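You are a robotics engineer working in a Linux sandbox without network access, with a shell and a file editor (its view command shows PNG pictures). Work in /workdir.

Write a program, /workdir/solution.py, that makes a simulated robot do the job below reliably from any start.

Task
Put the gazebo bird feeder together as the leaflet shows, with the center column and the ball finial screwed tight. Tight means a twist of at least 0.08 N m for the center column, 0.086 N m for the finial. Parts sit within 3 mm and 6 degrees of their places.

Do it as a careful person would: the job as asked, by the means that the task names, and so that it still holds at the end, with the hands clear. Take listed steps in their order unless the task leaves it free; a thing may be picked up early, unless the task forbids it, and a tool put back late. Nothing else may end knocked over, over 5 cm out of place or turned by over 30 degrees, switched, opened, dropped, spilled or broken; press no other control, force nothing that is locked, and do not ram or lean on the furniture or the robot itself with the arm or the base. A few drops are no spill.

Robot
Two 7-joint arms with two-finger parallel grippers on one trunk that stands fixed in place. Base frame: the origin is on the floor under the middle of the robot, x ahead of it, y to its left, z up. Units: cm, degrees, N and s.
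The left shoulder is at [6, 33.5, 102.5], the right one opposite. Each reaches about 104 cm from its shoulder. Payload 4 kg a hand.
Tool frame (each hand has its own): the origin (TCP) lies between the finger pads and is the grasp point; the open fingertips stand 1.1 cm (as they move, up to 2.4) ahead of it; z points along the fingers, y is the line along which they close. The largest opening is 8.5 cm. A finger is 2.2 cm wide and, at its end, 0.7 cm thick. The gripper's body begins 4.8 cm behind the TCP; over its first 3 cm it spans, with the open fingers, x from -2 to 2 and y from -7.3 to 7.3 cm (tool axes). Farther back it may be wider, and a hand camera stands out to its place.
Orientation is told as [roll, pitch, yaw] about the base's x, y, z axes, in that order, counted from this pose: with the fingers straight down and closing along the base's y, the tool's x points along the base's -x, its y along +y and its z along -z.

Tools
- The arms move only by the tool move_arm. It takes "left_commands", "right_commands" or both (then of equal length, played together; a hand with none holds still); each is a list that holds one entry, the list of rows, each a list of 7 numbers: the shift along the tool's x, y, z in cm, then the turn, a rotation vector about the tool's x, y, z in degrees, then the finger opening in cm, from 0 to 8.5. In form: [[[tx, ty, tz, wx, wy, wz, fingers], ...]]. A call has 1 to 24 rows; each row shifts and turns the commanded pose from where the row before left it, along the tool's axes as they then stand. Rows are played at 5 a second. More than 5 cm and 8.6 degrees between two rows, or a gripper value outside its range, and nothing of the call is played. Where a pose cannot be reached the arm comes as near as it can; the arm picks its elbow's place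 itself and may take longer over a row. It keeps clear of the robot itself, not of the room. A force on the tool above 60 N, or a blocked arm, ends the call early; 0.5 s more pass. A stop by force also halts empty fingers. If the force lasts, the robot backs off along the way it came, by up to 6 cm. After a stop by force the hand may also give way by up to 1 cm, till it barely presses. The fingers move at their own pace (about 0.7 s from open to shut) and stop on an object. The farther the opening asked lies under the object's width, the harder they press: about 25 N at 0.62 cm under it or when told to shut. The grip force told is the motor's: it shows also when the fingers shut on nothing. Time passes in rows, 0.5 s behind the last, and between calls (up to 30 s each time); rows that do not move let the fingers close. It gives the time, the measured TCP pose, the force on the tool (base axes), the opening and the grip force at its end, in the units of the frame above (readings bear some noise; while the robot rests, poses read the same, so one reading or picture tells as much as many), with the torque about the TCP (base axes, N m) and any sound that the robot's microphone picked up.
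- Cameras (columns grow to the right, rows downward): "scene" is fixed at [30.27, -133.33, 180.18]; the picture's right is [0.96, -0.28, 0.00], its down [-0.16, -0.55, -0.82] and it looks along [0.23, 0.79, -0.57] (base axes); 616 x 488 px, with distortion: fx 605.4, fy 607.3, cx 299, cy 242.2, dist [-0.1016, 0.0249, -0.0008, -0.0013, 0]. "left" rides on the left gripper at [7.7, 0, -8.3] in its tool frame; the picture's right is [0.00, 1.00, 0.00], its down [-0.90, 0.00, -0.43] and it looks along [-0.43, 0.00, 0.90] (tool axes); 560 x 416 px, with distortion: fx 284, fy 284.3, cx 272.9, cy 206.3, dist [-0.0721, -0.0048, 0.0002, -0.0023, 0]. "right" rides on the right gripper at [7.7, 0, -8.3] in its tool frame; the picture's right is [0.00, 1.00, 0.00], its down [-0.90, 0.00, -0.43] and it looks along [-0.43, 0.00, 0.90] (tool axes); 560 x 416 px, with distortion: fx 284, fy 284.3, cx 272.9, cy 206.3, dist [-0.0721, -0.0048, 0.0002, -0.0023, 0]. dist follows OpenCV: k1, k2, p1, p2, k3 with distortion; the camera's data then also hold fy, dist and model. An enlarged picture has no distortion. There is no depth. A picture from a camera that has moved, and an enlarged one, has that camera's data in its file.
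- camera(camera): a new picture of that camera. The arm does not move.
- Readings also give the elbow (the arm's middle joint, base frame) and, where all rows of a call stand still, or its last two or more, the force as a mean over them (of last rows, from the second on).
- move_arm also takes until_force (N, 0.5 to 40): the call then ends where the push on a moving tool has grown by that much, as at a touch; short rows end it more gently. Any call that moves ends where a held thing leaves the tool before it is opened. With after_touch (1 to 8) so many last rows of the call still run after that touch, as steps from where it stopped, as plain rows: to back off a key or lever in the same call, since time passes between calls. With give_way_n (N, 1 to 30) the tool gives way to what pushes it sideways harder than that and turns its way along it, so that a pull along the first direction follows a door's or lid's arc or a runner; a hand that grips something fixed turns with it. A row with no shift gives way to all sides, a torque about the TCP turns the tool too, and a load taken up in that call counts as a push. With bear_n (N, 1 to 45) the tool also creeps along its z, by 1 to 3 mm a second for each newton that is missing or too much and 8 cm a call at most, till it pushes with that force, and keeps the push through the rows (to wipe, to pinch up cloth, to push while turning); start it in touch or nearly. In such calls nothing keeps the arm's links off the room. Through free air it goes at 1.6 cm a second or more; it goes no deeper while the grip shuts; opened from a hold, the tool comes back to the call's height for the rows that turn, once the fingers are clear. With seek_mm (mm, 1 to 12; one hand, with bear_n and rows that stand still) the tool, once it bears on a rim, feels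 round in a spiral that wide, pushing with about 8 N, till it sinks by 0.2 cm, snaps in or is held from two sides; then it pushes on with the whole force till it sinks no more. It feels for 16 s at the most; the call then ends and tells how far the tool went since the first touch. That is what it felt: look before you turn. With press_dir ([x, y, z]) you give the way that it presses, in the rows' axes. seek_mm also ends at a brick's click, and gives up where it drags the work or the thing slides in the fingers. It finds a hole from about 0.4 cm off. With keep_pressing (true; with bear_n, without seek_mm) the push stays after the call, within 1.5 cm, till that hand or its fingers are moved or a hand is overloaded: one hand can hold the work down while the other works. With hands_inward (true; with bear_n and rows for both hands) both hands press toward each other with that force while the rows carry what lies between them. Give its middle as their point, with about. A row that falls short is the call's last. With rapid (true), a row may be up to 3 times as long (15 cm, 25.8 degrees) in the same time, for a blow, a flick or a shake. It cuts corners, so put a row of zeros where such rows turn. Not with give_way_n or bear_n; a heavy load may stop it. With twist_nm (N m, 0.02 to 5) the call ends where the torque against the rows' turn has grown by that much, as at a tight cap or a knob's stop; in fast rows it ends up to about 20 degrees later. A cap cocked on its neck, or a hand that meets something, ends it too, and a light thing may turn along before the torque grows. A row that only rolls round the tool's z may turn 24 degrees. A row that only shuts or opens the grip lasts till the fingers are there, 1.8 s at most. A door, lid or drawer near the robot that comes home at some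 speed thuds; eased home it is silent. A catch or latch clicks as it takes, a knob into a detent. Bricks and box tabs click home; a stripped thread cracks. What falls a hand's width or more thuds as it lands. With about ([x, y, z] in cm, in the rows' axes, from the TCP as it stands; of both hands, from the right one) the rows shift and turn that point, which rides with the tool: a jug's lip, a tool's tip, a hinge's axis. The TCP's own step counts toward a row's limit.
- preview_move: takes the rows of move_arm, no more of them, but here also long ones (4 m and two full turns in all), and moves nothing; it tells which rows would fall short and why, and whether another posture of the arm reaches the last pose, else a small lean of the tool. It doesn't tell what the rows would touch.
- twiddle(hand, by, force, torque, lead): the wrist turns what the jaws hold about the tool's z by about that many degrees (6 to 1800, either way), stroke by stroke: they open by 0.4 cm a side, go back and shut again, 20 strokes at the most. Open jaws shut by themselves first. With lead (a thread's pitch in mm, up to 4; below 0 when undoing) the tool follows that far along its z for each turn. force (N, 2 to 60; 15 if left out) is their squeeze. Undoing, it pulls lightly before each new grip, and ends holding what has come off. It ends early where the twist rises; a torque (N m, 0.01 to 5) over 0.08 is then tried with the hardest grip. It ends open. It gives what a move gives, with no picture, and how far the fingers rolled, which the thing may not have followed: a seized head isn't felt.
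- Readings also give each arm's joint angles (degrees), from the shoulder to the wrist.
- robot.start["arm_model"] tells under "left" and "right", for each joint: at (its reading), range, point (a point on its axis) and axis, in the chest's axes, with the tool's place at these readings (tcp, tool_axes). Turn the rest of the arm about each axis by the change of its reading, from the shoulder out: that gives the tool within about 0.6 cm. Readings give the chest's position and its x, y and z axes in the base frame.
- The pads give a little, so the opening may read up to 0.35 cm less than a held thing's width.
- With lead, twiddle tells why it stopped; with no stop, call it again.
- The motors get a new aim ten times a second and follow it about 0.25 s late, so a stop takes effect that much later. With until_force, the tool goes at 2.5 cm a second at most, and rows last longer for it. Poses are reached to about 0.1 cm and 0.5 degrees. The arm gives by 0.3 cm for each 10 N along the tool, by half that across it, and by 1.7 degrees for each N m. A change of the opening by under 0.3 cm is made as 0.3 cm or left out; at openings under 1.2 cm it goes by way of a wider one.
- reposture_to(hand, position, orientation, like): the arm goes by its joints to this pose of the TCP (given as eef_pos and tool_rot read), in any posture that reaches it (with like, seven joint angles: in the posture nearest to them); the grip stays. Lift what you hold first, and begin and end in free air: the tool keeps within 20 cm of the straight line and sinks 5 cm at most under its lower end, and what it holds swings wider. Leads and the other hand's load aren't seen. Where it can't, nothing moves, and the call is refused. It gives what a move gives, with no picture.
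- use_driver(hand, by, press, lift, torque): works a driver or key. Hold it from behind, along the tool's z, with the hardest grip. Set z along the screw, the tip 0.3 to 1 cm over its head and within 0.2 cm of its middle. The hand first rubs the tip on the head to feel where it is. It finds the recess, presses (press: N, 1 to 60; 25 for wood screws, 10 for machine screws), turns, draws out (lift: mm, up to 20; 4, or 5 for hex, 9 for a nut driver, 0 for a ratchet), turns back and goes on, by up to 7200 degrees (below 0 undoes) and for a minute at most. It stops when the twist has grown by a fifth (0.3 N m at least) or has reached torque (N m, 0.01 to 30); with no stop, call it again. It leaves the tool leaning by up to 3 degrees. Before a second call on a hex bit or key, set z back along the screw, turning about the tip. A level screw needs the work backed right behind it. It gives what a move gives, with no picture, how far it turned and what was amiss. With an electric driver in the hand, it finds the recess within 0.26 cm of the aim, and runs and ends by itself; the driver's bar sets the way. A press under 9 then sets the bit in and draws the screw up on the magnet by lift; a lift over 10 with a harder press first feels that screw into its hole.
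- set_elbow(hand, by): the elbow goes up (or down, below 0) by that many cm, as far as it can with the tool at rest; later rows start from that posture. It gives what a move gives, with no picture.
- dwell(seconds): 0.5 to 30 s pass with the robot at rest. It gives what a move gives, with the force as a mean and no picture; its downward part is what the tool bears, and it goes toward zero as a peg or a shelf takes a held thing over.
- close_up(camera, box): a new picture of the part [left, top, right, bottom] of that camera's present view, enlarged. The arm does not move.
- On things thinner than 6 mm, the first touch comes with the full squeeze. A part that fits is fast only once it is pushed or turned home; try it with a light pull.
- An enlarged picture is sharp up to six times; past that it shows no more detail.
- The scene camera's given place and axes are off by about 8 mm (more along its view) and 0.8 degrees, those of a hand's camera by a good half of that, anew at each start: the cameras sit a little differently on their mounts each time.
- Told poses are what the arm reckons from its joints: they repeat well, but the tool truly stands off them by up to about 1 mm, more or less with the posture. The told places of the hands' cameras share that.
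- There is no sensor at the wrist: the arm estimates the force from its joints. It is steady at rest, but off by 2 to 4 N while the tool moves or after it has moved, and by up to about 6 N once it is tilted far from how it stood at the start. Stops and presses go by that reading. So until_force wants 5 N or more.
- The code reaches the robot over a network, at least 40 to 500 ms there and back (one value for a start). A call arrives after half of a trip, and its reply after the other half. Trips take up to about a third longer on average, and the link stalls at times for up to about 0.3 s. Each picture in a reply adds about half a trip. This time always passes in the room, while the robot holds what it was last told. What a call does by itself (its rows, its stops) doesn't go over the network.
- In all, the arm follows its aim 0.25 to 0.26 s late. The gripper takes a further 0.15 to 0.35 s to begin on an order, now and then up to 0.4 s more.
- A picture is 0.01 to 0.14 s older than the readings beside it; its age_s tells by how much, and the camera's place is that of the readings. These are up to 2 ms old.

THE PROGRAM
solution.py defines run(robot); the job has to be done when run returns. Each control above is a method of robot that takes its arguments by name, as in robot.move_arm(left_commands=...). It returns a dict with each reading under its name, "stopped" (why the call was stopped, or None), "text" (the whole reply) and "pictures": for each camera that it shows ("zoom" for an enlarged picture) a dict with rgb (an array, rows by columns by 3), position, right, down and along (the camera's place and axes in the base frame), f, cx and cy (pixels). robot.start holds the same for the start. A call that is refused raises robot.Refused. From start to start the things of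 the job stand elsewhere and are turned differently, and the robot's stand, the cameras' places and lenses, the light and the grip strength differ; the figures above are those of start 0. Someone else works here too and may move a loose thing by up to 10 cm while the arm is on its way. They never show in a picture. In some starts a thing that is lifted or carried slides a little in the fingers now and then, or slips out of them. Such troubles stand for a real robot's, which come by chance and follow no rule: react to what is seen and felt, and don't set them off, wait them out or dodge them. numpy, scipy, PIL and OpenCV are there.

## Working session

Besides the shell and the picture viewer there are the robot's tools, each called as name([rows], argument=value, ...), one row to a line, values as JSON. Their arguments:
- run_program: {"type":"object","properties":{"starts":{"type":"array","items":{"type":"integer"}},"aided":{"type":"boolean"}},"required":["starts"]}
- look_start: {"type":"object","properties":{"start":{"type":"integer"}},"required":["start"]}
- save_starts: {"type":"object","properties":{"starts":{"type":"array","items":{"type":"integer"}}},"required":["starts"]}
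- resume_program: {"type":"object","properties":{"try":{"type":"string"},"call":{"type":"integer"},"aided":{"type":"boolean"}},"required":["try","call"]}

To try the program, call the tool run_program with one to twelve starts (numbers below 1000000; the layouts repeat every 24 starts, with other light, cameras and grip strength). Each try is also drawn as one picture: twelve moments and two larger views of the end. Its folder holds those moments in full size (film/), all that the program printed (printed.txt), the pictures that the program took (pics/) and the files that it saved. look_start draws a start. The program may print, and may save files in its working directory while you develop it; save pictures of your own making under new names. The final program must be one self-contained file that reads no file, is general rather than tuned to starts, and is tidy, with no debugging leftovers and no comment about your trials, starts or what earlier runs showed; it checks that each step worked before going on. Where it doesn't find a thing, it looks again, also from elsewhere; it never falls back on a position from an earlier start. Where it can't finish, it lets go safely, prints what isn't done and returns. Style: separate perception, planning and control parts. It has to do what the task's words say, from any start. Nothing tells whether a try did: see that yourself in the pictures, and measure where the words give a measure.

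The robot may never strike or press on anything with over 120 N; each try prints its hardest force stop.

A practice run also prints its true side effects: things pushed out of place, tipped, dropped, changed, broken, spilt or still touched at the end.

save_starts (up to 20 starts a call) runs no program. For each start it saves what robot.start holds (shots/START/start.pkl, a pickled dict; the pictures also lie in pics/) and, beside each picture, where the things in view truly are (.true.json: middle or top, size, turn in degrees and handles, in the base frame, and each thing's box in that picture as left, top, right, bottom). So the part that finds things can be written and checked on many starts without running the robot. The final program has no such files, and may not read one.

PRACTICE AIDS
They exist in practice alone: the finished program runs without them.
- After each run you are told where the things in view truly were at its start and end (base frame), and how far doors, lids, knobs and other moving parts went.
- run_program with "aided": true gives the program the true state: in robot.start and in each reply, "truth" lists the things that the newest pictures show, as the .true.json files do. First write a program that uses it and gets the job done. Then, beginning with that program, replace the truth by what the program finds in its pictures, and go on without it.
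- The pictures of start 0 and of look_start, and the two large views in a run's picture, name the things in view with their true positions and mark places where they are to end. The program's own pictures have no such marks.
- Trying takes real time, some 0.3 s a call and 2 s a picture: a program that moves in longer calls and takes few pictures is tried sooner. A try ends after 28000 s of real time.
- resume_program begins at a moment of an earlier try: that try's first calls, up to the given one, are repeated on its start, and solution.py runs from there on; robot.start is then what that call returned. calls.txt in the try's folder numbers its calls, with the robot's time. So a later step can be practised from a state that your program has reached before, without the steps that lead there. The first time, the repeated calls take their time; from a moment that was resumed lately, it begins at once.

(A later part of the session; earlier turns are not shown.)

```bash
cd /workdir && cat mk.sh && cat dev/x_drop.py && cat dev/tail.py && wc -l src/*.py && cat src/50_job.py
```

```text
#!/bin/bash
# mk.sh -> final; mk.sh dev [extra.py]
cd /workdir; cat src/[0-9]*.py > solution.py
[ "$1" = dev ] && cat dev/tail.py $2 >> solution.py
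python3 -m py_compile solution.py && wc -l solution.py
def RESUME(job):
    rng=np.random.default_rng(int(abs(job.arms['left'].tool.p).sum()*1000))
    job.survey(); job.persist(job.make_room)
    todo={17,16,15,12,9,6,3,2,1}; carry=Job.carry; screw=Job.screw
    def dropping(self,arm,place,rise):
        if arm.load and len(self.steps) in todo:
            todo.discard(len(self.steps)); things=[t for t in self.things if t is not arm.load]
            bodies=[(hand_kind(round(arm.width,1)).shape,Frame()),(arm.load.kind.shape,arm.tool.inverse()*arm.load.frame)]
            route=plan_route(arm.side,arm.tool,place.shifted(UP*rise),bodies,things,arm.other.limbs)
            s=max(0,rng.uniform(-0.25,1 if len(self.steps)!=16 else 0.25))*len(route)
            for c in route[:int(s)]: arm.glide(c)
            if s: arm.glide(between(arm.tool,route[int(s)],np.array([s%1]))[0])
            log('INJECT drop',desc(arm.load),'share %.2f'%(s/len(route)),'| call',DEV['n']); o=arm.opening
            arm.set_fingers(round(arm.grasp.width+0.5,1)); arm.set_fingers(o)
        return carry(self,arm,place,rise)
    Job.carry=dropping; Job.screw=lambda self: screw(self) if len(self.steps)>1 else None
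    while job.steps:
        try: job.persist(job.fit_part); log('INJECT ok',len(job.steps))
        except (RuntimeError,Mishap):
            log('INJECT failed',job.step.kind.name); print('FAILED',job.step.kind.name)
            if len(job.steps)==1 or job.base in job.missing: break
            job.steps.pop(0); job.missing=[]; job.part=None
            for a in job.arms.values():
                if a.load: job.loose.remove(a.load); a.load=a.grasp=None; a.set_fingers(8.5)
            job.withdraw()
    print('done')
_print=print
def print(*a):
    if not a[0].startswith('Looking'): _print(*a)


# ---- dev hooks ----
import pickle, time, traceback
np.set_printoptions(precision=2,suppress=True,linewidth=220)
LOG=open('log.txt','w'); DEV={'n':0,'truth':[],'t0':time.time(),'views':[]}
TRUE={'base':'feeder base','eave ring':'eave ring','roof':'shingle roof','seed tube':'seed tube','post':'gazebo post','railing':'gazebo railing'}
def log(*a): print(*a,file=LOG); LOG.flush()
def ang(f):
    a,r,p=Rotation.from_matrix(f.R@FINGERS_DOWN).as_euler('ZXY',degrees=True); return f'{a:.0f}/{-p:.1f}/{r:.1f}'
def err(t):
    c=[x for x in DEV['truth'] if x['name']==TRUE.get(t.kind.name)]
    if not c: return ''
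    m=t.frame.p+t.frame.z*t.kind.shape.corners[:,2].max()/2
    x=min(c,key=lambda x:length(np.array(x['centre'])-m)); return f"ERR {m-x['centre']} yaw {wrap(t.frame.yaw-x['yaw'],t.kind.period) if t.kind.period else 0:.1f} truetilt {x['tilt']}"
def desc(t): return f'{t.kind.name} {t.frame.p} yaw {t.frame.yaw:.1f} lean {np.degrees(t.frame.z[:2]).round(1)}'
def pack(t): return (t.kind.name,np.array(t.frame.p),np.array(t.frame.R),[pack(r) for r in t.riders])
_call=Rig.call
def call(self,control,**k):
    r=_call(self,control,**k); DEV['n']+=1
    side=k.get('hand') or k.get('camera') or ('left' if 'left_commands' in k else 'right')
    if control=='close_up':
        if r.get('truth'):
            names={t['name'] for t in r['truth']}; DEV['truth']=(DEV['truth'] if DEV.get('last')=='close_up' else [])+r['truth']
        p=dict(r['pictures']['zoom']); p['rgb']=cv2.imencode('.png',p['rgb'])[1]
        pickle.dump(dict(pic=p,side=side,reading={a:b for a,b in self.reading.items() if a.startswith(('left_','right_'))},mounts=dict(self.mounts),truth=r.get('truth'),world=[pack(t) for t in DEV['job'].loose]),open('v%04d.pkl'%DEV['n'],'wb'))
        log(DEV['n'],'   look',side[0],r['pictures']['zoom']['f'])
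    else:
        a=self.arms[side]; extra=[x[:60] for x in r if not x.startswith(('left_','right_','chest')) and x not in('text','truth','pictures','time','stopped') and 'joints allow' not in x and not x.startswith('stopped')]; extra=[(x,str(r.get(x))[:80]) for x in extra]
        rows=k.get(side+'_commands')
        log(DEV['n'],'  ',side[0],f'{len(rows[0])}r' if rows else control,a.tool.p,ang(a.tool),'F',a.reading('contact_force').round(0),'Tz',a.reading('wrist_torque')[2],'g',a.width,round(float(a.reading('grip_force'))),'q',a.reading('joint angles').round().astype(int),'t',r.get('time'),(r['stopped'] or '')[:110].replace('the force on the tool changed by as much as was asked','FORCE').split('; the comm')[0],extra or '')
    DEV['last']=control
    return r
Rig.call=call
_track=track
def track(guesses,views,things):
    before=[g[0].thing.frame for g in guesses]; out=_track(guesses,views,things)
    for g,b in zip(guesses,before):
        t=g[0].thing; log('  track',desc(t),'moved',t.frame.p-b.p,turn_of(t.frame.R@b.R.T).round(1),'sup',[('%.2f/%d'%support(t.family,[v],things)) for v in views],err(t))
    return out
def traced(cls,name):
    f=getattr(cls,name)
    def g(self,*a,**k):
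        txt=[]
        for x in a:
            if isinstance(x,Transfer): txt.append(f'{x.side} {desc(x.part)} pick {ang(x.pick)} place {x.place.p} {ang(x.place)} cost {x.cost:.1f}')
            if isinstance(x,Step): txt.append(x.kind.name)
            if isinstance(x,Thing): txt.append(desc(x))
        if name=='fit_part': txt.append(self.step.kind.name)
        log('#',name,*txt,'| call',DEV['n'],'real %.0f'%(time.time()-DEV['t0']))
        if name in('fit_part','screw','make_room','recover'):
            pickle.dump(dict(world=[pack(t) for t in self.loose],missing=[pack(t) for t in self.missing],part=next((i for i,t in enumerate(families(self.loose+self.missing)) if t is self.part),None),origin=self.origin is not None and (np.array(self.origin.p),np.array(self.origin.R)),setbacks=self.setbacks,arms={s:(a.opening,a.load is not None,next(((k.name,i) for k,gs in GRASPS.items() for i,x in enumerate(gs) if x is a.grasp),None)) for s,a in self.arms.items()},mounts=self.arms['left'].rig.mounts,steps=[next(i for i,s in enumerate(STEPS) if s is x) for x in self.steps]),open('s%04d.pkl'%DEV['n'],'wb'))
        out=f(self,*a,**k)
        if name=='inspect': o=self.seat.inverse()*self.part.frame; log('  INSPECT',self.part.kind.name,o.p.round(3).tolist(),turn_of(o.R).round(1))
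        return out
    setattr(cls,name,g)
for n in ('survey','make_room','take','insert','screw','fit_part','set_aside','put_down','recover','take_stock','inspect'):
    if hasattr(Job,n): traced(Job,n)
_mi=Mishap.__init__
def mi(self,*a):
    _mi(self,*a); log('!!! MISHAP',*a,'| call',DEV['n']); k=('m',len(DEV['job'].steps)); DEV[k]=DEV.get(k,0)+1
    if DEV[k]>3: raise RuntimeError('dev abort')
_seated=Job.seated
def seated(self):
    out=_seated(self)
    if any(a.load for a in self.arms.values()): o=self.seat.inverse()*self.part.frame; log('  TRY',self.part.kind.name,o.p,wrap(o.yaw,60).round(1),np.degrees(o.z[:2]).round(1),out)
    return out
Job.seated=seated
Mishap.__init__=mi
def restore(job,state):
    K={k.name:k for k in (BASE,COLUMN,TUBE,RAILING,POST,RING,ROOF,FINIAL,RAILING_RACK,POST_RACK)}
    def un(x):
        t=Thing(K[x[0]],Frame(x[1],x[2])); t.riders=[un(r) for r in x[3]]; return t
    job.loose=[un(x) for x in state['world']]; job.arms['left'].rig.mounts.update(state['mounts']); job.steps=[STEPS[i] for i in state['steps']]
    job.missing=[un(x) for x in state['missing']]; every=families(job.loose+job.missing); job.base=next(t for t in every if t.kind is BASE)
    job.part=None if state['part'] is None else every[state['part']]; job.origin=Frame(*state['origin']) if state['origin'] else None; job.setbacks=state['setbacks']
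    for s,(o,l,g) in state['arms'].items():
        a=job.arms[s]; a.opening=o; a.load=job.part if l else None; a.grasp=g and GRASPS[K[g[0]]][g[1]]
_find=find
def find(thing,views,things):
    out=_find(thing,views,things); log('  find',desc(thing),out,err(thing)); return out
_confirm=confirm
def confirm(thing,views,things):
    out=_confirm(thing,views,things); log('  confirm',desc(thing),'%.2f/%d'%out,err(thing)); return out
RESUME=None
def run(robot):
    job=DEV['job']=Job(robot)
    try:
        if RESUME: RESUME(job)
        else: job.run()
    except Exception:
        log(traceback.format_exc()); print(traceback.format_exc()[-400:])
    log('end real %.0f'%(time.time()-DEV['t0']))
  249 src/00_head.py
  153 src/10_kit.py
  345 src/20_perception.py
  460 src/30_planning.py
  205 src/40_control.py
  374 src/50_job.py
 1786 total
# ======================================================================================================
# The job
# ======================================================================================================

LOOKOUTS = [[((64, 16, 102), 85, 5), ((58, 16, 112), 0, 27), ((60, 10, 102), -135, 5)],
            [((52, 34, 103), -100, 5), ((72, 34, 104), 20, 30), ((68, 4, 104), -30, 30)]]
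NUDGES = [np.zeros(3)] * 2 + [*(0.08 * heading(np.array([0, 180, 90, 270]))), *(0.16 * heading(SIX_WAYS + 30))]
SEEN = 0.45
ATTEMPTS = 7


class Job:
    """Knows where everything is, and puts the feeder together step by step."""

    def __init__(self, robot):
        self.arms = Rig(robot).arms
        self.base = Thing(BASE, Frame())
        self.missing = [self.base] + [Thing(kind, Frame()) for kind in (RING, ROOF, RAILING_RACK, POST_RACK, TUBE, FINIAL)]
        self.loose = []
        self.steps = list(STEPS)
        self.part = self.origin = None
        self.setbacks = 0

    @property
    def things(self):
        return families(self.loose)

    @property
    def step(self):
        return self.steps[0]

    @property
    def seat(self):
        return self.base.frame * self.step.seat

    def spare(self, kind):
        return [thing for thing in self.things if thing.kind is kind and thing not in self.base.riders]

    def carrier(self, part):
        return next(thing for thing in self.loose + self.missing if part in thing.family)

    def single_out(self, part):
        """Count the part as a thing of its own, no longer as one that sits in a rack."""
        if self.carrier(part) is not part:
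            self.carrier(part).riders.remove(part)
            self.loose.append(part)

    # Looking

    def look_around(self, lookouts):
        views, lowest = [], self.seat.out(self.step.kind.shape.corners)[:, 2].max() + 5
        for side, arm in self.arms.items():
            if not arm.load:
                home = tool_frame(parked(side).p, 0)
                for (x, y, z), azimuth, tilt in lookouts:
                    if azimuth < 0 < arm.tool.yaw * SIDES[side] - 90:
                        arm.glide(home, 4.5)
                    arm.glide(tool_frame((x, y * SIDES[side], max(z, lowest)), azimuth * SIDES[side], tilt), 4.5)
                    views.append(arm.look())
                arm.glide(home, 4.5)
                arm.park(self.things)
        return views

    def survey(self):
        """Calibrate the cameras and find the kit."""
        for arm in self.arms.values():
            arm.rise()
            arm.reposture(parked(arm.side))
        views = self.look_around(LOOKOUTS[0])
        calibrate(views)
        self.take_stock(views)

    def take_stock(self, views):
        """See which things are still in their places, and look for the others, also from elsewhere."""
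        held = [arm.load for arm in self.arms.values()]
        for thing in [thing for thing in self.loose if thing not in held]:
            share, count = confirm(thing, views, self.things)
            if share < SEEN and (count > 30 or thing is self.part):
                self.loose.remove(thing)
                self.missing.append(thing)
        if not self.find_missing(views) and not self.find_missing(views + self.look_around(LOOKOUTS[1])):
            raise Mishap(f"the {self.missing[0].kind.name} is nowhere to be seen")
        if self.part and self.part not in self.loose and support([self.part], views, self.things)[0] < 0.3:
            self.single_out(self.part)
            self.take_stock(views)

    def find_missing(self, views):
        for thing in sorted(self.missing, key=lambda thing: -len(thing.skin)):
            share, last_seen = 0, thing.frame
            if thing is self.part and thing is not self.base:
                share = best_of(thing, (self.origin, self.seat, self.seat.shifted(UP * self.step.thread)), views, self.things)
            if share >= SEEN or find(thing, views, self.things) >= SEEN:
                self.missing.remove(thing)
                self.loose.append(thing)
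            else:
                thing.move_to(last_seen)
        return not self.missing

    def observe(self, arm):
        """Views of the base and the part in work: from the working hand, and from the other where it sees them."""
        watcher = arm.other
        lookout = plan_lookout(watcher.side, watcher.tool, self.part, self.things + [arm.hand], arm.limbs)
        if lookout is not None:
            watcher.glide(lookout)
        points = skins([self.part] + self.base.family)
        return [view for view in (arm.look(points), watcher.look(points)) if view]

    def track_base(self, views, *guesses):
        track([(Guess.resting(self.base, 0.15, 1), Guess.resting(self.base, 0.8, 12)), *guesses], views, self.things)
        if support(self.base.family, views, self.things)[0] < SEEN:
            raise Mishap("the base is not where it was")

    def measure(self, arm):
        """See how the held part stands to the base."""
        guesses = Guess.held(arm.load, arm.tool, 0.06, 0.6), Guess.held(arm.load, arm.tool, 0.5, 6)
        self.track_base(self.observe(arm), guesses)

    def inspect(self, arm):
        """See that the part stands over its seat, and give how high."""
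        part, views = self.part, self.observe(arm)
        height = part.frame.p[2] - self.seat.p[2]
        self.track_base(views)
        part.move_to(self.seat.shifted(UP * height))
        upright = Guess(part, part.frame, (0.06, 0.06, 0.3, 0.4, 0.4, 1))
        if self.step.thread:
            search(upright, views, self.things)
        else:
            track([(upright, Guess(part, part.frame, (0.2, 0.2, 0.6, 3, 3, 3)))], views, self.things)
        if support([part], views, self.things)[0] < 0.3 or not self.seated():
            raise Mishap(f"the {part.kind.name} does not sit in its place")
        return part.frame.p[2] - self.seat.p[2]

    def seated(self):
        """Whether the part in work sits in its place, or on its thread if it has one."""
        if not self.part or self.part.kind is not self.step.kind:
            return False
        offset = self.seat.inverse() * self.part.frame
        return max(length(offset.p[:2]), abs(offset.p[2])) < 0.35 + self.step.thread and arccos(offset.z[2]) < 5

    # Handling

    def take(self, transfer):
        """Go to a part, look where exactly it is, and grip it."""
        arm, part = self.arms[transfer.side], transfer.part
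        carrier, hold = self.carrier(part), part.frame.inverse() * transfer.pick
        self.part, self.origin, self.setbacks = part, part.frame, 0
        arm.other.park(self.things)
        arm.opening = transfer.grasp.opening
        arm.travel(transfer.pick * STAND_OFF, self.things)
        arm.raise_elbow()
        views = [arm.look(np.vstack([part.skin, near(skins(carrier.family), part.middle, 9)]))]
        track([(Guess.resting(carrier, 0.15, 1), Guess.resting(carrier, 0.8, 6))], views, self.things)
        if support(carrier.family, views, self.things)[0] < SEEN:
            raise Mishap(f"the {part.kind.name} is not where it was")
        arm.close_in(part.frame * hold, transfer.grasp)
        if not arm.grip():
            raise Mishap(f"the fingers did not close on the {part.kind.name}")
        self.single_out(part)
        miss = arm.tool.inverse() * part.frame * hold
        part.move_to(arm.tool * Frame(miss.p * (1, 0, 1), turn(turn_of(miss.R) * Y_AXIS)) * hold.inverse())
        arm.load = part
        return arm

    def placing(self, arm, goal, rise):
        place = plan_place(arm.side, arm.tool, arm.load, arm.grasp, goal, rise, self.things)
        if place is None:
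            raise Mishap(f"the {arm.load.kind.name} sits too badly in the fingers")
        return place

    def carry(self, arm, place, rise):
        arm.travel(place.shifted(UP * rise), self.things)
        arm.raise_elbow()

    def fetch(self, transfer, rise):
        arm = self.take(transfer)
        arm.glide(arm.tool.shifted(UP * LIFT), 0.7)
        self.carry(arm, transfer.place, rise)
        return arm

    def set_down(self, arm, goal):
        """Lower the held part onto the table, and leave it there."""
        part = arm.load
        place = self.placing(arm, goal, 0).shifted(UP * -0.1)
        if not (arm.feel(place, 7, 0.3) or arm.feel(place, 7, 0.3)) and arm.tool.p[2] > place.p[2] + 1:
            raise Mishap(f"the {part.kind.name} does not come down onto the table")
        arm.leave()
        part.move_to(goal)

    def put_down(self, arm):
        goal = plan_put_down(arm.side, arm.tool, arm.load, arm.grasp, self.things)
        if goal is None:
            raise Mishap(f"there is no room to put the {arm.load.kind.name} down")
        self.carry(arm, self.placing(arm, goal, LIFT), LIFT)
        self.set_down(arm, goal)

    def insert(self, arm):
        """Lower the held part onto its seat, looking again and trying a hair aside where it catches."""
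        part, step = arm.load, self.step
        poise = step.engage + 0.7
        if step.entry > poise + 2:
            self.measure(arm)
            place = self.placing(arm, self.seat, step.entry)
            arm.travel(place.shifted(UP * step.entry), self.things)
            for height in (step.entry - 0.6, poise):
                station = place.shifted(UP * height)
                if not (arm.feel(station, 8) or arm.feel(station, 6)):
                    raise Mishap(f"the {part.kind.name} met something on its way down")
        for nudge in NUDGES:
            self.measure(arm)
            place = self.placing(arm, self.seat, step.entry).shifted(nudge)
            foot = (place * arm.tool.inverse() * part.frame).p
            arm.glide(place.shifted(UP * (poise - 0.15)), 0.4)
            arm.glide(arm.tool.shifted(foot + UP * (step.engage + 0.2) - part.frame.p), 0.2)
            arm.feel(arm.tool.shifted(foot - UP * 0.25 - part.frame.p), 6, 0.15)
            if self.seated():
                return arm.leave()
            arm.glide(arm.tool.shifted(UP * max(poise + foot[2] - part.frame.p[2], 0.7)), 0.4)
        raise Mishap(f"the {part.kind.name} does not go into its seat")

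    def screw(self):
        """Turn the part down in rounds, until it has had its due turns and has given three signs of being tight.

        A sign is a round on the seat that takes it no deeper, or that takes the twist asked for more than the first.
        """
        step, plan = self.step, plan_strokes(self.part, self.things)
        if plan is None:
            raise Mishap(f"no hand can turn the {step.kind.name}")
        side, grasp, hold, sweep = plan
        arm = self.arms[side]
        arm.other.park(self.things)
        arm.opening = grasp.opening
        self.carry(arm, Frame(self.part.frame.p) * spin(-sweep) * hold * STAND_OFF, 0)
        height, turns, due, signs, torques = self.inspect(arm), 0, 0, 0, []
        while turns < step.turns + 8:
            axis, far = Frame(self.seat.p + UP * height), height > 0.25
            if far or not turns:
                due = turns + step.turns * height / step.thread + 1
            strokes = round((720 if far else 360) / sweep)
            arm.close_in(axis * spin(-sweep) * hold, grasp)
            torques.append(arm.wind(axis, hold, sweep, strokes))
            arm.leave()
            turns += strokes * sweep / 360
            before, height = height, self.inspect(arm)
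            if height < 0.2:
                signs += int(before - height < 0.04) + int(torques[-1] - torques[0] > step.twist)
            if signs >= 3 and turns >= due:
                return
        raise Mishap(f"the {step.kind.name} does not screw down")

    # The order of work

    def make_room(self):
        """Shift the base to where the arms reach it well, with the finial out of its way."""
        shift = plan_site(self.base, self.steps, [t for t in self.things if t.kind is not FINIAL])
        cleared = self.clear_site(shift.goal if shift else self.base.frame)
        if not cleared:
            shift = plan_site(self.base, self.steps, self.things)
        if shift:
            arm = self.take(shift)
            arm.glide(arm.tool.shifted(UP * 0.6), 0.3)
            arm.glide((shift.goal * self.base.frame.inverse() * arm.tool).shifted(UP * 0.6), 1.0)
            self.set_down(arm, shift.goal)
            if not cleared:
                self.clear_site(shift.goal)

    def clear_site(self, site):
        """Set the finial aside if the base would meet it on the way to the site, or hem it in. Tells if all is clear."""
        last, (finial,) = STEPS[-1], self.spare(FINIAL)
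        swept = [Thing(BASE, frame) for frame in between(self.base.frame, site, 3)]
        later = swept + [t for t in self.things if t is not finial and t not in self.base.family] \
            + [Thing(step.kind, site * step.seat) for step in STEPS[:-1]]
        direct = clearance(FINIAL.shape, finial.frame[None], skins(swept))[0] > 2.5 \
            and plan_step([last], site, later, [finial])
        if direct and direct.cost < 4:
            return True
        return self.set_aside(finial, site * last.seat, last.entry, later) or bool(direct)

    def set_aside(self, part, goal, rise, later):
        transfer = plan_aside(part, goal, rise, self.things, later)
        if transfer:
            self.set_down(self.fetch(transfer, LIFT), transfer.goal)
        return bool(transfer)

    def plan_fetch(self):
        """How to fetch the next part. If no hand can, the base is shifted, and then the part laid down anew."""
        step, parts = self.step, self.spare(self.step.kind)

        def lay_anew():
            self.set_aside(parts[0], self.seat, step.entry, [t for t in self.things if t is not parts[0]])

        for remedy in (self.make_room, lay_anew, None):
            transfer = plan_step(self.steps, self.base.frame, self.things, parts)
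            if transfer:
                return transfer
            if remedy:
                remedy()
        raise Mishap(f"no hand can bring the {step.kind.name} to its seat")

    def fit_part(self):
        """Bring the next part to its seat, screw it down if it has a thread, and see that it sits there."""
        step = self.step
        arm = next((arm for arm in self.arms.values() if arm.load), self.arms["left"])
        if arm.load:
            self.carry(arm, self.placing(arm, self.seat, step.entry), step.entry)
        elif not self.seated():
            arm = self.fetch(self.plan_fetch(), step.entry)
        if arm.load:
            self.insert(arm)
        if step.turns:
            self.screw()
        else:
            self.inspect(arm)
        self.part.move_to(self.seat)
        self.loose.remove(self.part)
        self.base.riders.append(self.part)
        self.part = None
        self.steps.pop(0)

    def withdraw(self):
        """Bring both hands up and out of the way. A part that is only being carried stays in its hand."""
        for arm in sorted(self.arms.values(), key=lambda arm: arm.tool.p[2]):
            if arm.grasp and arm.load in (None, self.base):
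                arm.leave()
            arm.rise()
            arm.park(self.things)

    def recover(self):
        """After a mishap: withdraw, see where everything is now, and put down a part that gives trouble again."""
        self.withdraw()
        self.take_stock(self.look_around(LOOKOUTS[0]))
        self.setbacks += 1
        for arm in self.arms.values():
            if arm.load and (self.setbacks > 1 or arm.load.kind is not self.step.kind):
                self.put_down(arm)

    def persist(self, action):
        for attempt in range(1, ATTEMPTS + 1):
            try:
                if attempt > 1:
                    self.recover()
                return action()
            except Mishap as mishap:
                if attempt == ATTEMPTS:
                    raise
                print(f"Looking again, as {mishap}.")

    def assemble(self):
        while self.steps:
            self.persist(self.fit_part)

    def stand_clear(self):
        """End with empty hands, away from the work."""
        for _ in range(3):
            with contextlib.suppress(Mishap):
                self.withdraw()
                for arm in self.arms.values():
                    if arm.load:
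                        self.put_down(arm)
                        self.withdraw()
                return

    def run(self):
        try:
            self.persist(self.survey)
            self.persist(self.make_room)
            self.assemble()
            print("The bird feeder is put together.")
        except Mishap as mishap:
            print(f"Stopped, as {mishap}. Not done: {', '.join(step.kind.name for step in self.steps)}.")
        self.stand_clear()


def run(robot):
    Job(robot).run()
```

```bash
cd /workdir && head -n -3 dev/x_drop.py > /tmp/x && mv /tmp/x dev/x_drop.py && tail -3 dev/x_drop.py && ./mk.sh dev dev/x_drop.py && cat src/40_control.py
```

```text
                if a.load: job.loose.remove(a.load); a.load=a.grasp=None; a.set_fingers(8.5)
            job.withdraw()
    print('done')
1905 solution.py
# ======================================================================================================
# Control
# ======================================================================================================

READING_ZERO = np.diag([-1.0, 1.0, -1.0])
PICTURE_SIZE = np.array([560, 416])
LENS_FOCAL, LENS_CENTRE, LENS_BEND = 284.0, (272.9, 206.3), -0.072
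WIDE_BOX = (30, 0, 530, 330)
SQUEEZE = 1.0


class Mishap(Exception):
    """Something did not go as planned, so that the robot has to look again before it goes on."""


class Rig:
    """The robot with its latest readings."""

    def __init__(self, robot):
        self.robot, self.reading = robot, dict(robot.start)
        self.mounts = {side: np.zeros(6) for side in SIDES}
        self.arms = {side: Arm(self, side) for side in SIDES}

    def call(self, control, **arguments):
        """Use one of the robot's controls. What the hands hold is taken to move with them."""
        before = [(arm, arm.tool) for arm in self.arms.values() if arm.load]
        try:
            reply = getattr(self.robot, control)(**arguments)
        except self.robot.Refused as refusal:
            raise Mishap(f"{control} was refused: {refusal}") from refusal
        self.reading.update(reply)
        for arm, tool in before:
            arm.load.move(arm.tool * tool.inverse())
        return reply


class Arm:
    """One arm with its gripper and camera."""

    def __init__(self, rig, side):
        self.rig, self.side = rig, side
        self.opening = min(self.width, 8.5)
        self.load = self.grasp = None

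    def reading(self, name):
        return np.array(self.rig.reading[f"{self.side}_{name}"], float)

    @property
    def other(self):
        return next(arm for arm in self.rig.arms.values() if arm is not self)

    @property
    def tool(self):
        axes = Rotation.from_euler("xyz", self.reading("tool_rot"), degrees=True).as_matrix() @ READING_ZERO
        return Frame(self.reading("eef_pos"), axes)

    @property
    def width(self):
        return float(self.reading("grip_width"))

    @property
    def hand(self):
        return Thing(hand_kind(round(min(self.width, 8.5), 1)), self.tool)

    @property
    def limbs(self):
        return limbs(self.side, self.tool, self.reading("elbow"))

    def look(self, points=None):
        """A view of the points, or a wide one. Gives None where they lie outside the camera's field."""
        frame = WIDE_BOX
        if points is not None:
            local = (self.tool * CAMERA_ON_TOOL).into(points)
            rays = local[:, :2] / np.maximum(local[:, 2:], 0.55 * length(local[:, :2])[:, None])
            pixels = rays * (1 + LENS_BEND * length(rays)[:, None] ** 2) * LENS_FOCAL + LENS_CENTRE
            pixels = pixels[((pixels > 0) & (pixels < PICTURE_SIZE)).all(1)]
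            if len(pixels) < 10:
                return None
            middle, half = (pixels.min(0) + pixels.max(0)) / 2, np.maximum(np.ptp(pixels, axis=0) / 2 + 8, 36)
            frame = (*np.maximum(middle - half, 0), *np.minimum(middle + half, PICTURE_SIZE))
        reply = self.rig.call("close_up", camera=self.side, box=[int(edge) for edge in frame])
        return View(reply["pictures"]["zoom"], self.side, self.rig.mounts, [self.hand, self.other.hand])

    def play(self, tools, **stops):
        """Move as from the first of the tool placements through the others. Gives why it was stopped, or None."""
        steps = tools[:-1].inverse() * tools[1:]
        rows = np.c_[steps.p, turn_of(steps.R), np.full(len(steps), self.opening)]
        for chunk in np.array_split(rows, -(-len(rows) // 24)):
            reply = self.rig.call("move_arm", **{f"{self.side}_commands": [chunk.tolist()]}, **stops)
            self.check_load()
            if reply["stopped"]:
                return reply["stopped"]
        return None

    def check_load(self):
        if self.load and self.width < self.grasp.width - 0.45:
            name, self.load = self.load.kind.name, None
            raise Mishap(f"the {name} slipped out of the fingers")

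    def glide(self, goal, pace=3.5, **stops):
        """Move straight to the goal, at most pace cm a row, starting and ending gently."""
        start = self.tool
        rows = max(length(goal.p - start.p) / pace, length(turn_of(goal.R @ start.R.T)) / min(8.0, 4 * pace))
        ramp = [] if stops or rows < 1 else [0.3, 0.7]
        shares = np.cumsum([0.0] + ramp + [1.0] * int(np.ceil(max(rows - len(ramp), 0.1))) + ramp[::-1])
        return self.play(between(start, goal, shares / shares[-1]), **stops)

    def feel(self, goal, force=10, pace=0.5):
        """Move straight to the goal until something resists. Tells whether the hand got there."""
        self.glide(goal, pace, until_force=force)
        return length(self.tool.p - goal.p) < 0.35

    def travel(self, goal, things):
        """Go to the goal by a way that is clear of the things and of the other hand."""
        things = [thing for thing in things if thing is not self.load] + [self.other.hand]
        for _ in range(3):
            if effort(self.tool, goal) < 1.0:
                return
            bodies = [(hand_kind(round(min(max(self.width, self.opening), 8.5), 1)).shape, Frame())]
            if self.load:
                bodies.append((self.load.kind.shape, self.tool.inverse() * self.load.frame))
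            route = plan_route(self.side, self.tool, goal, bodies, things, self.other.limbs)
            if route is None:
                raise Mishap(f"the {self.side} hand has no clear way")
            for corner in route:
                if self.glide(corner):
                    raise Mishap(f"the {self.side} hand was stopped on its way")
                if effort(self.tool, corner) > 1.5:
                    self.rise()
                    self.reposture(self.tool)
                    break
        if effort(self.tool, goal) > 1.5:
            raise Mishap(f"the {self.side} hand fell short")

    def rise(self):
        """Go straight up, above everything on the table if the arm reaches that high."""
        tools = self.tool.shifted(along(UP, np.arange(parked(self.side).p[2] - self.tool.p[2], 0, -2)))
        tools = tools[posture(self.side, tools)[1] < 70]
        if len(tools):
            self.glide(tools[0], 2.0)

    def reposture(self, goal):
        angles = Rotation.from_matrix(goal.R @ READING_ZERO).as_euler("xyz", degrees=True)
        self.rig.call("reposture_to", hand=self.side, position=goal.p.tolist(), orientation=angles.tolist(),
                      like=posture(self.side, goal)[0].tolist())

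    def raise_elbow(self):
        if abs(self.reading("joint angles")[2]) > 20:
            self.rig.call("set_elbow", hand=self.side, by=30)

    def park(self, things):
        self.travel(parked(self.side), things)
        if not self.load:
            self.set_fingers(8.5)
        self.raise_elbow()
        if abs(self.reading("joint angles") - posture(self.side, self.tool)[0]).max() > 45:
            self.reposture(parked(self.side))

    def set_fingers(self, opening):
        if opening != self.opening or abs(self.width - opening) > 0.3:
            self.opening = opening
            self.play(spin(np.zeros(2)))

    def close_in(self, goal, grasp):
        """Bring the open fingers around a part, the last bit in short moves that make up for the arm's lag."""
        self.grasp = grasp
        for short in (2.5, 0.6, 0):
            station = goal * Frame(UP * -short)
            if not (self.feel(station) or self.feel(station)):
                raise Mishap(f"the {self.side} hand's fingers met something")

    def grip(self):
        """Close on a part and tell whether it is there, as wide as it should be."""
        width = self.grasp.width
        self.set_fingers(round(width - SQUEEZE, 2) if width > 2 else 0.0)
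        return -0.45 < self.width - width < 0.3

    def let_go(self):
        self.load = None
        self.set_fingers(self.grasp.opening)

    def leave(self):
        """Let go, and draw the hand back along its fingers."""
        self.let_go()
        self.glide(self.tool * STAND_OFF, 1.2)
        self.grasp = None

    def wind(self, axis, hold, sweep, strokes):
        """Turn what stands between the fingers clockwise about the upright axis, stroke by stroke, bearing down on it.

        Gives the mean torque about that axis at the ends of the strokes.
        """
        forth, torques = axis * spin(np.linspace(0, -sweep, int(sweep / 7.5) + 1)) * hold, []
        for _ in range(strokes):
            self.play(Frame.join([self.tool, forth[::-1]]))
            if length(self.tool.p - forth[0].p) > 0.2:
                self.glide(forth[0])
            ready = effort(self.tool, forth[0]) < 1.5 and self.grip()
            if not ready or self.play(Frame.join([forth[0], forth[1:].shifted(UP * -0.2)])):
                raise Mishap("a stroke of the screwing failed")
            torques.append(self.reading("wrist_torque")[2])
            self.let_go()
        return np.mean(torques)
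```

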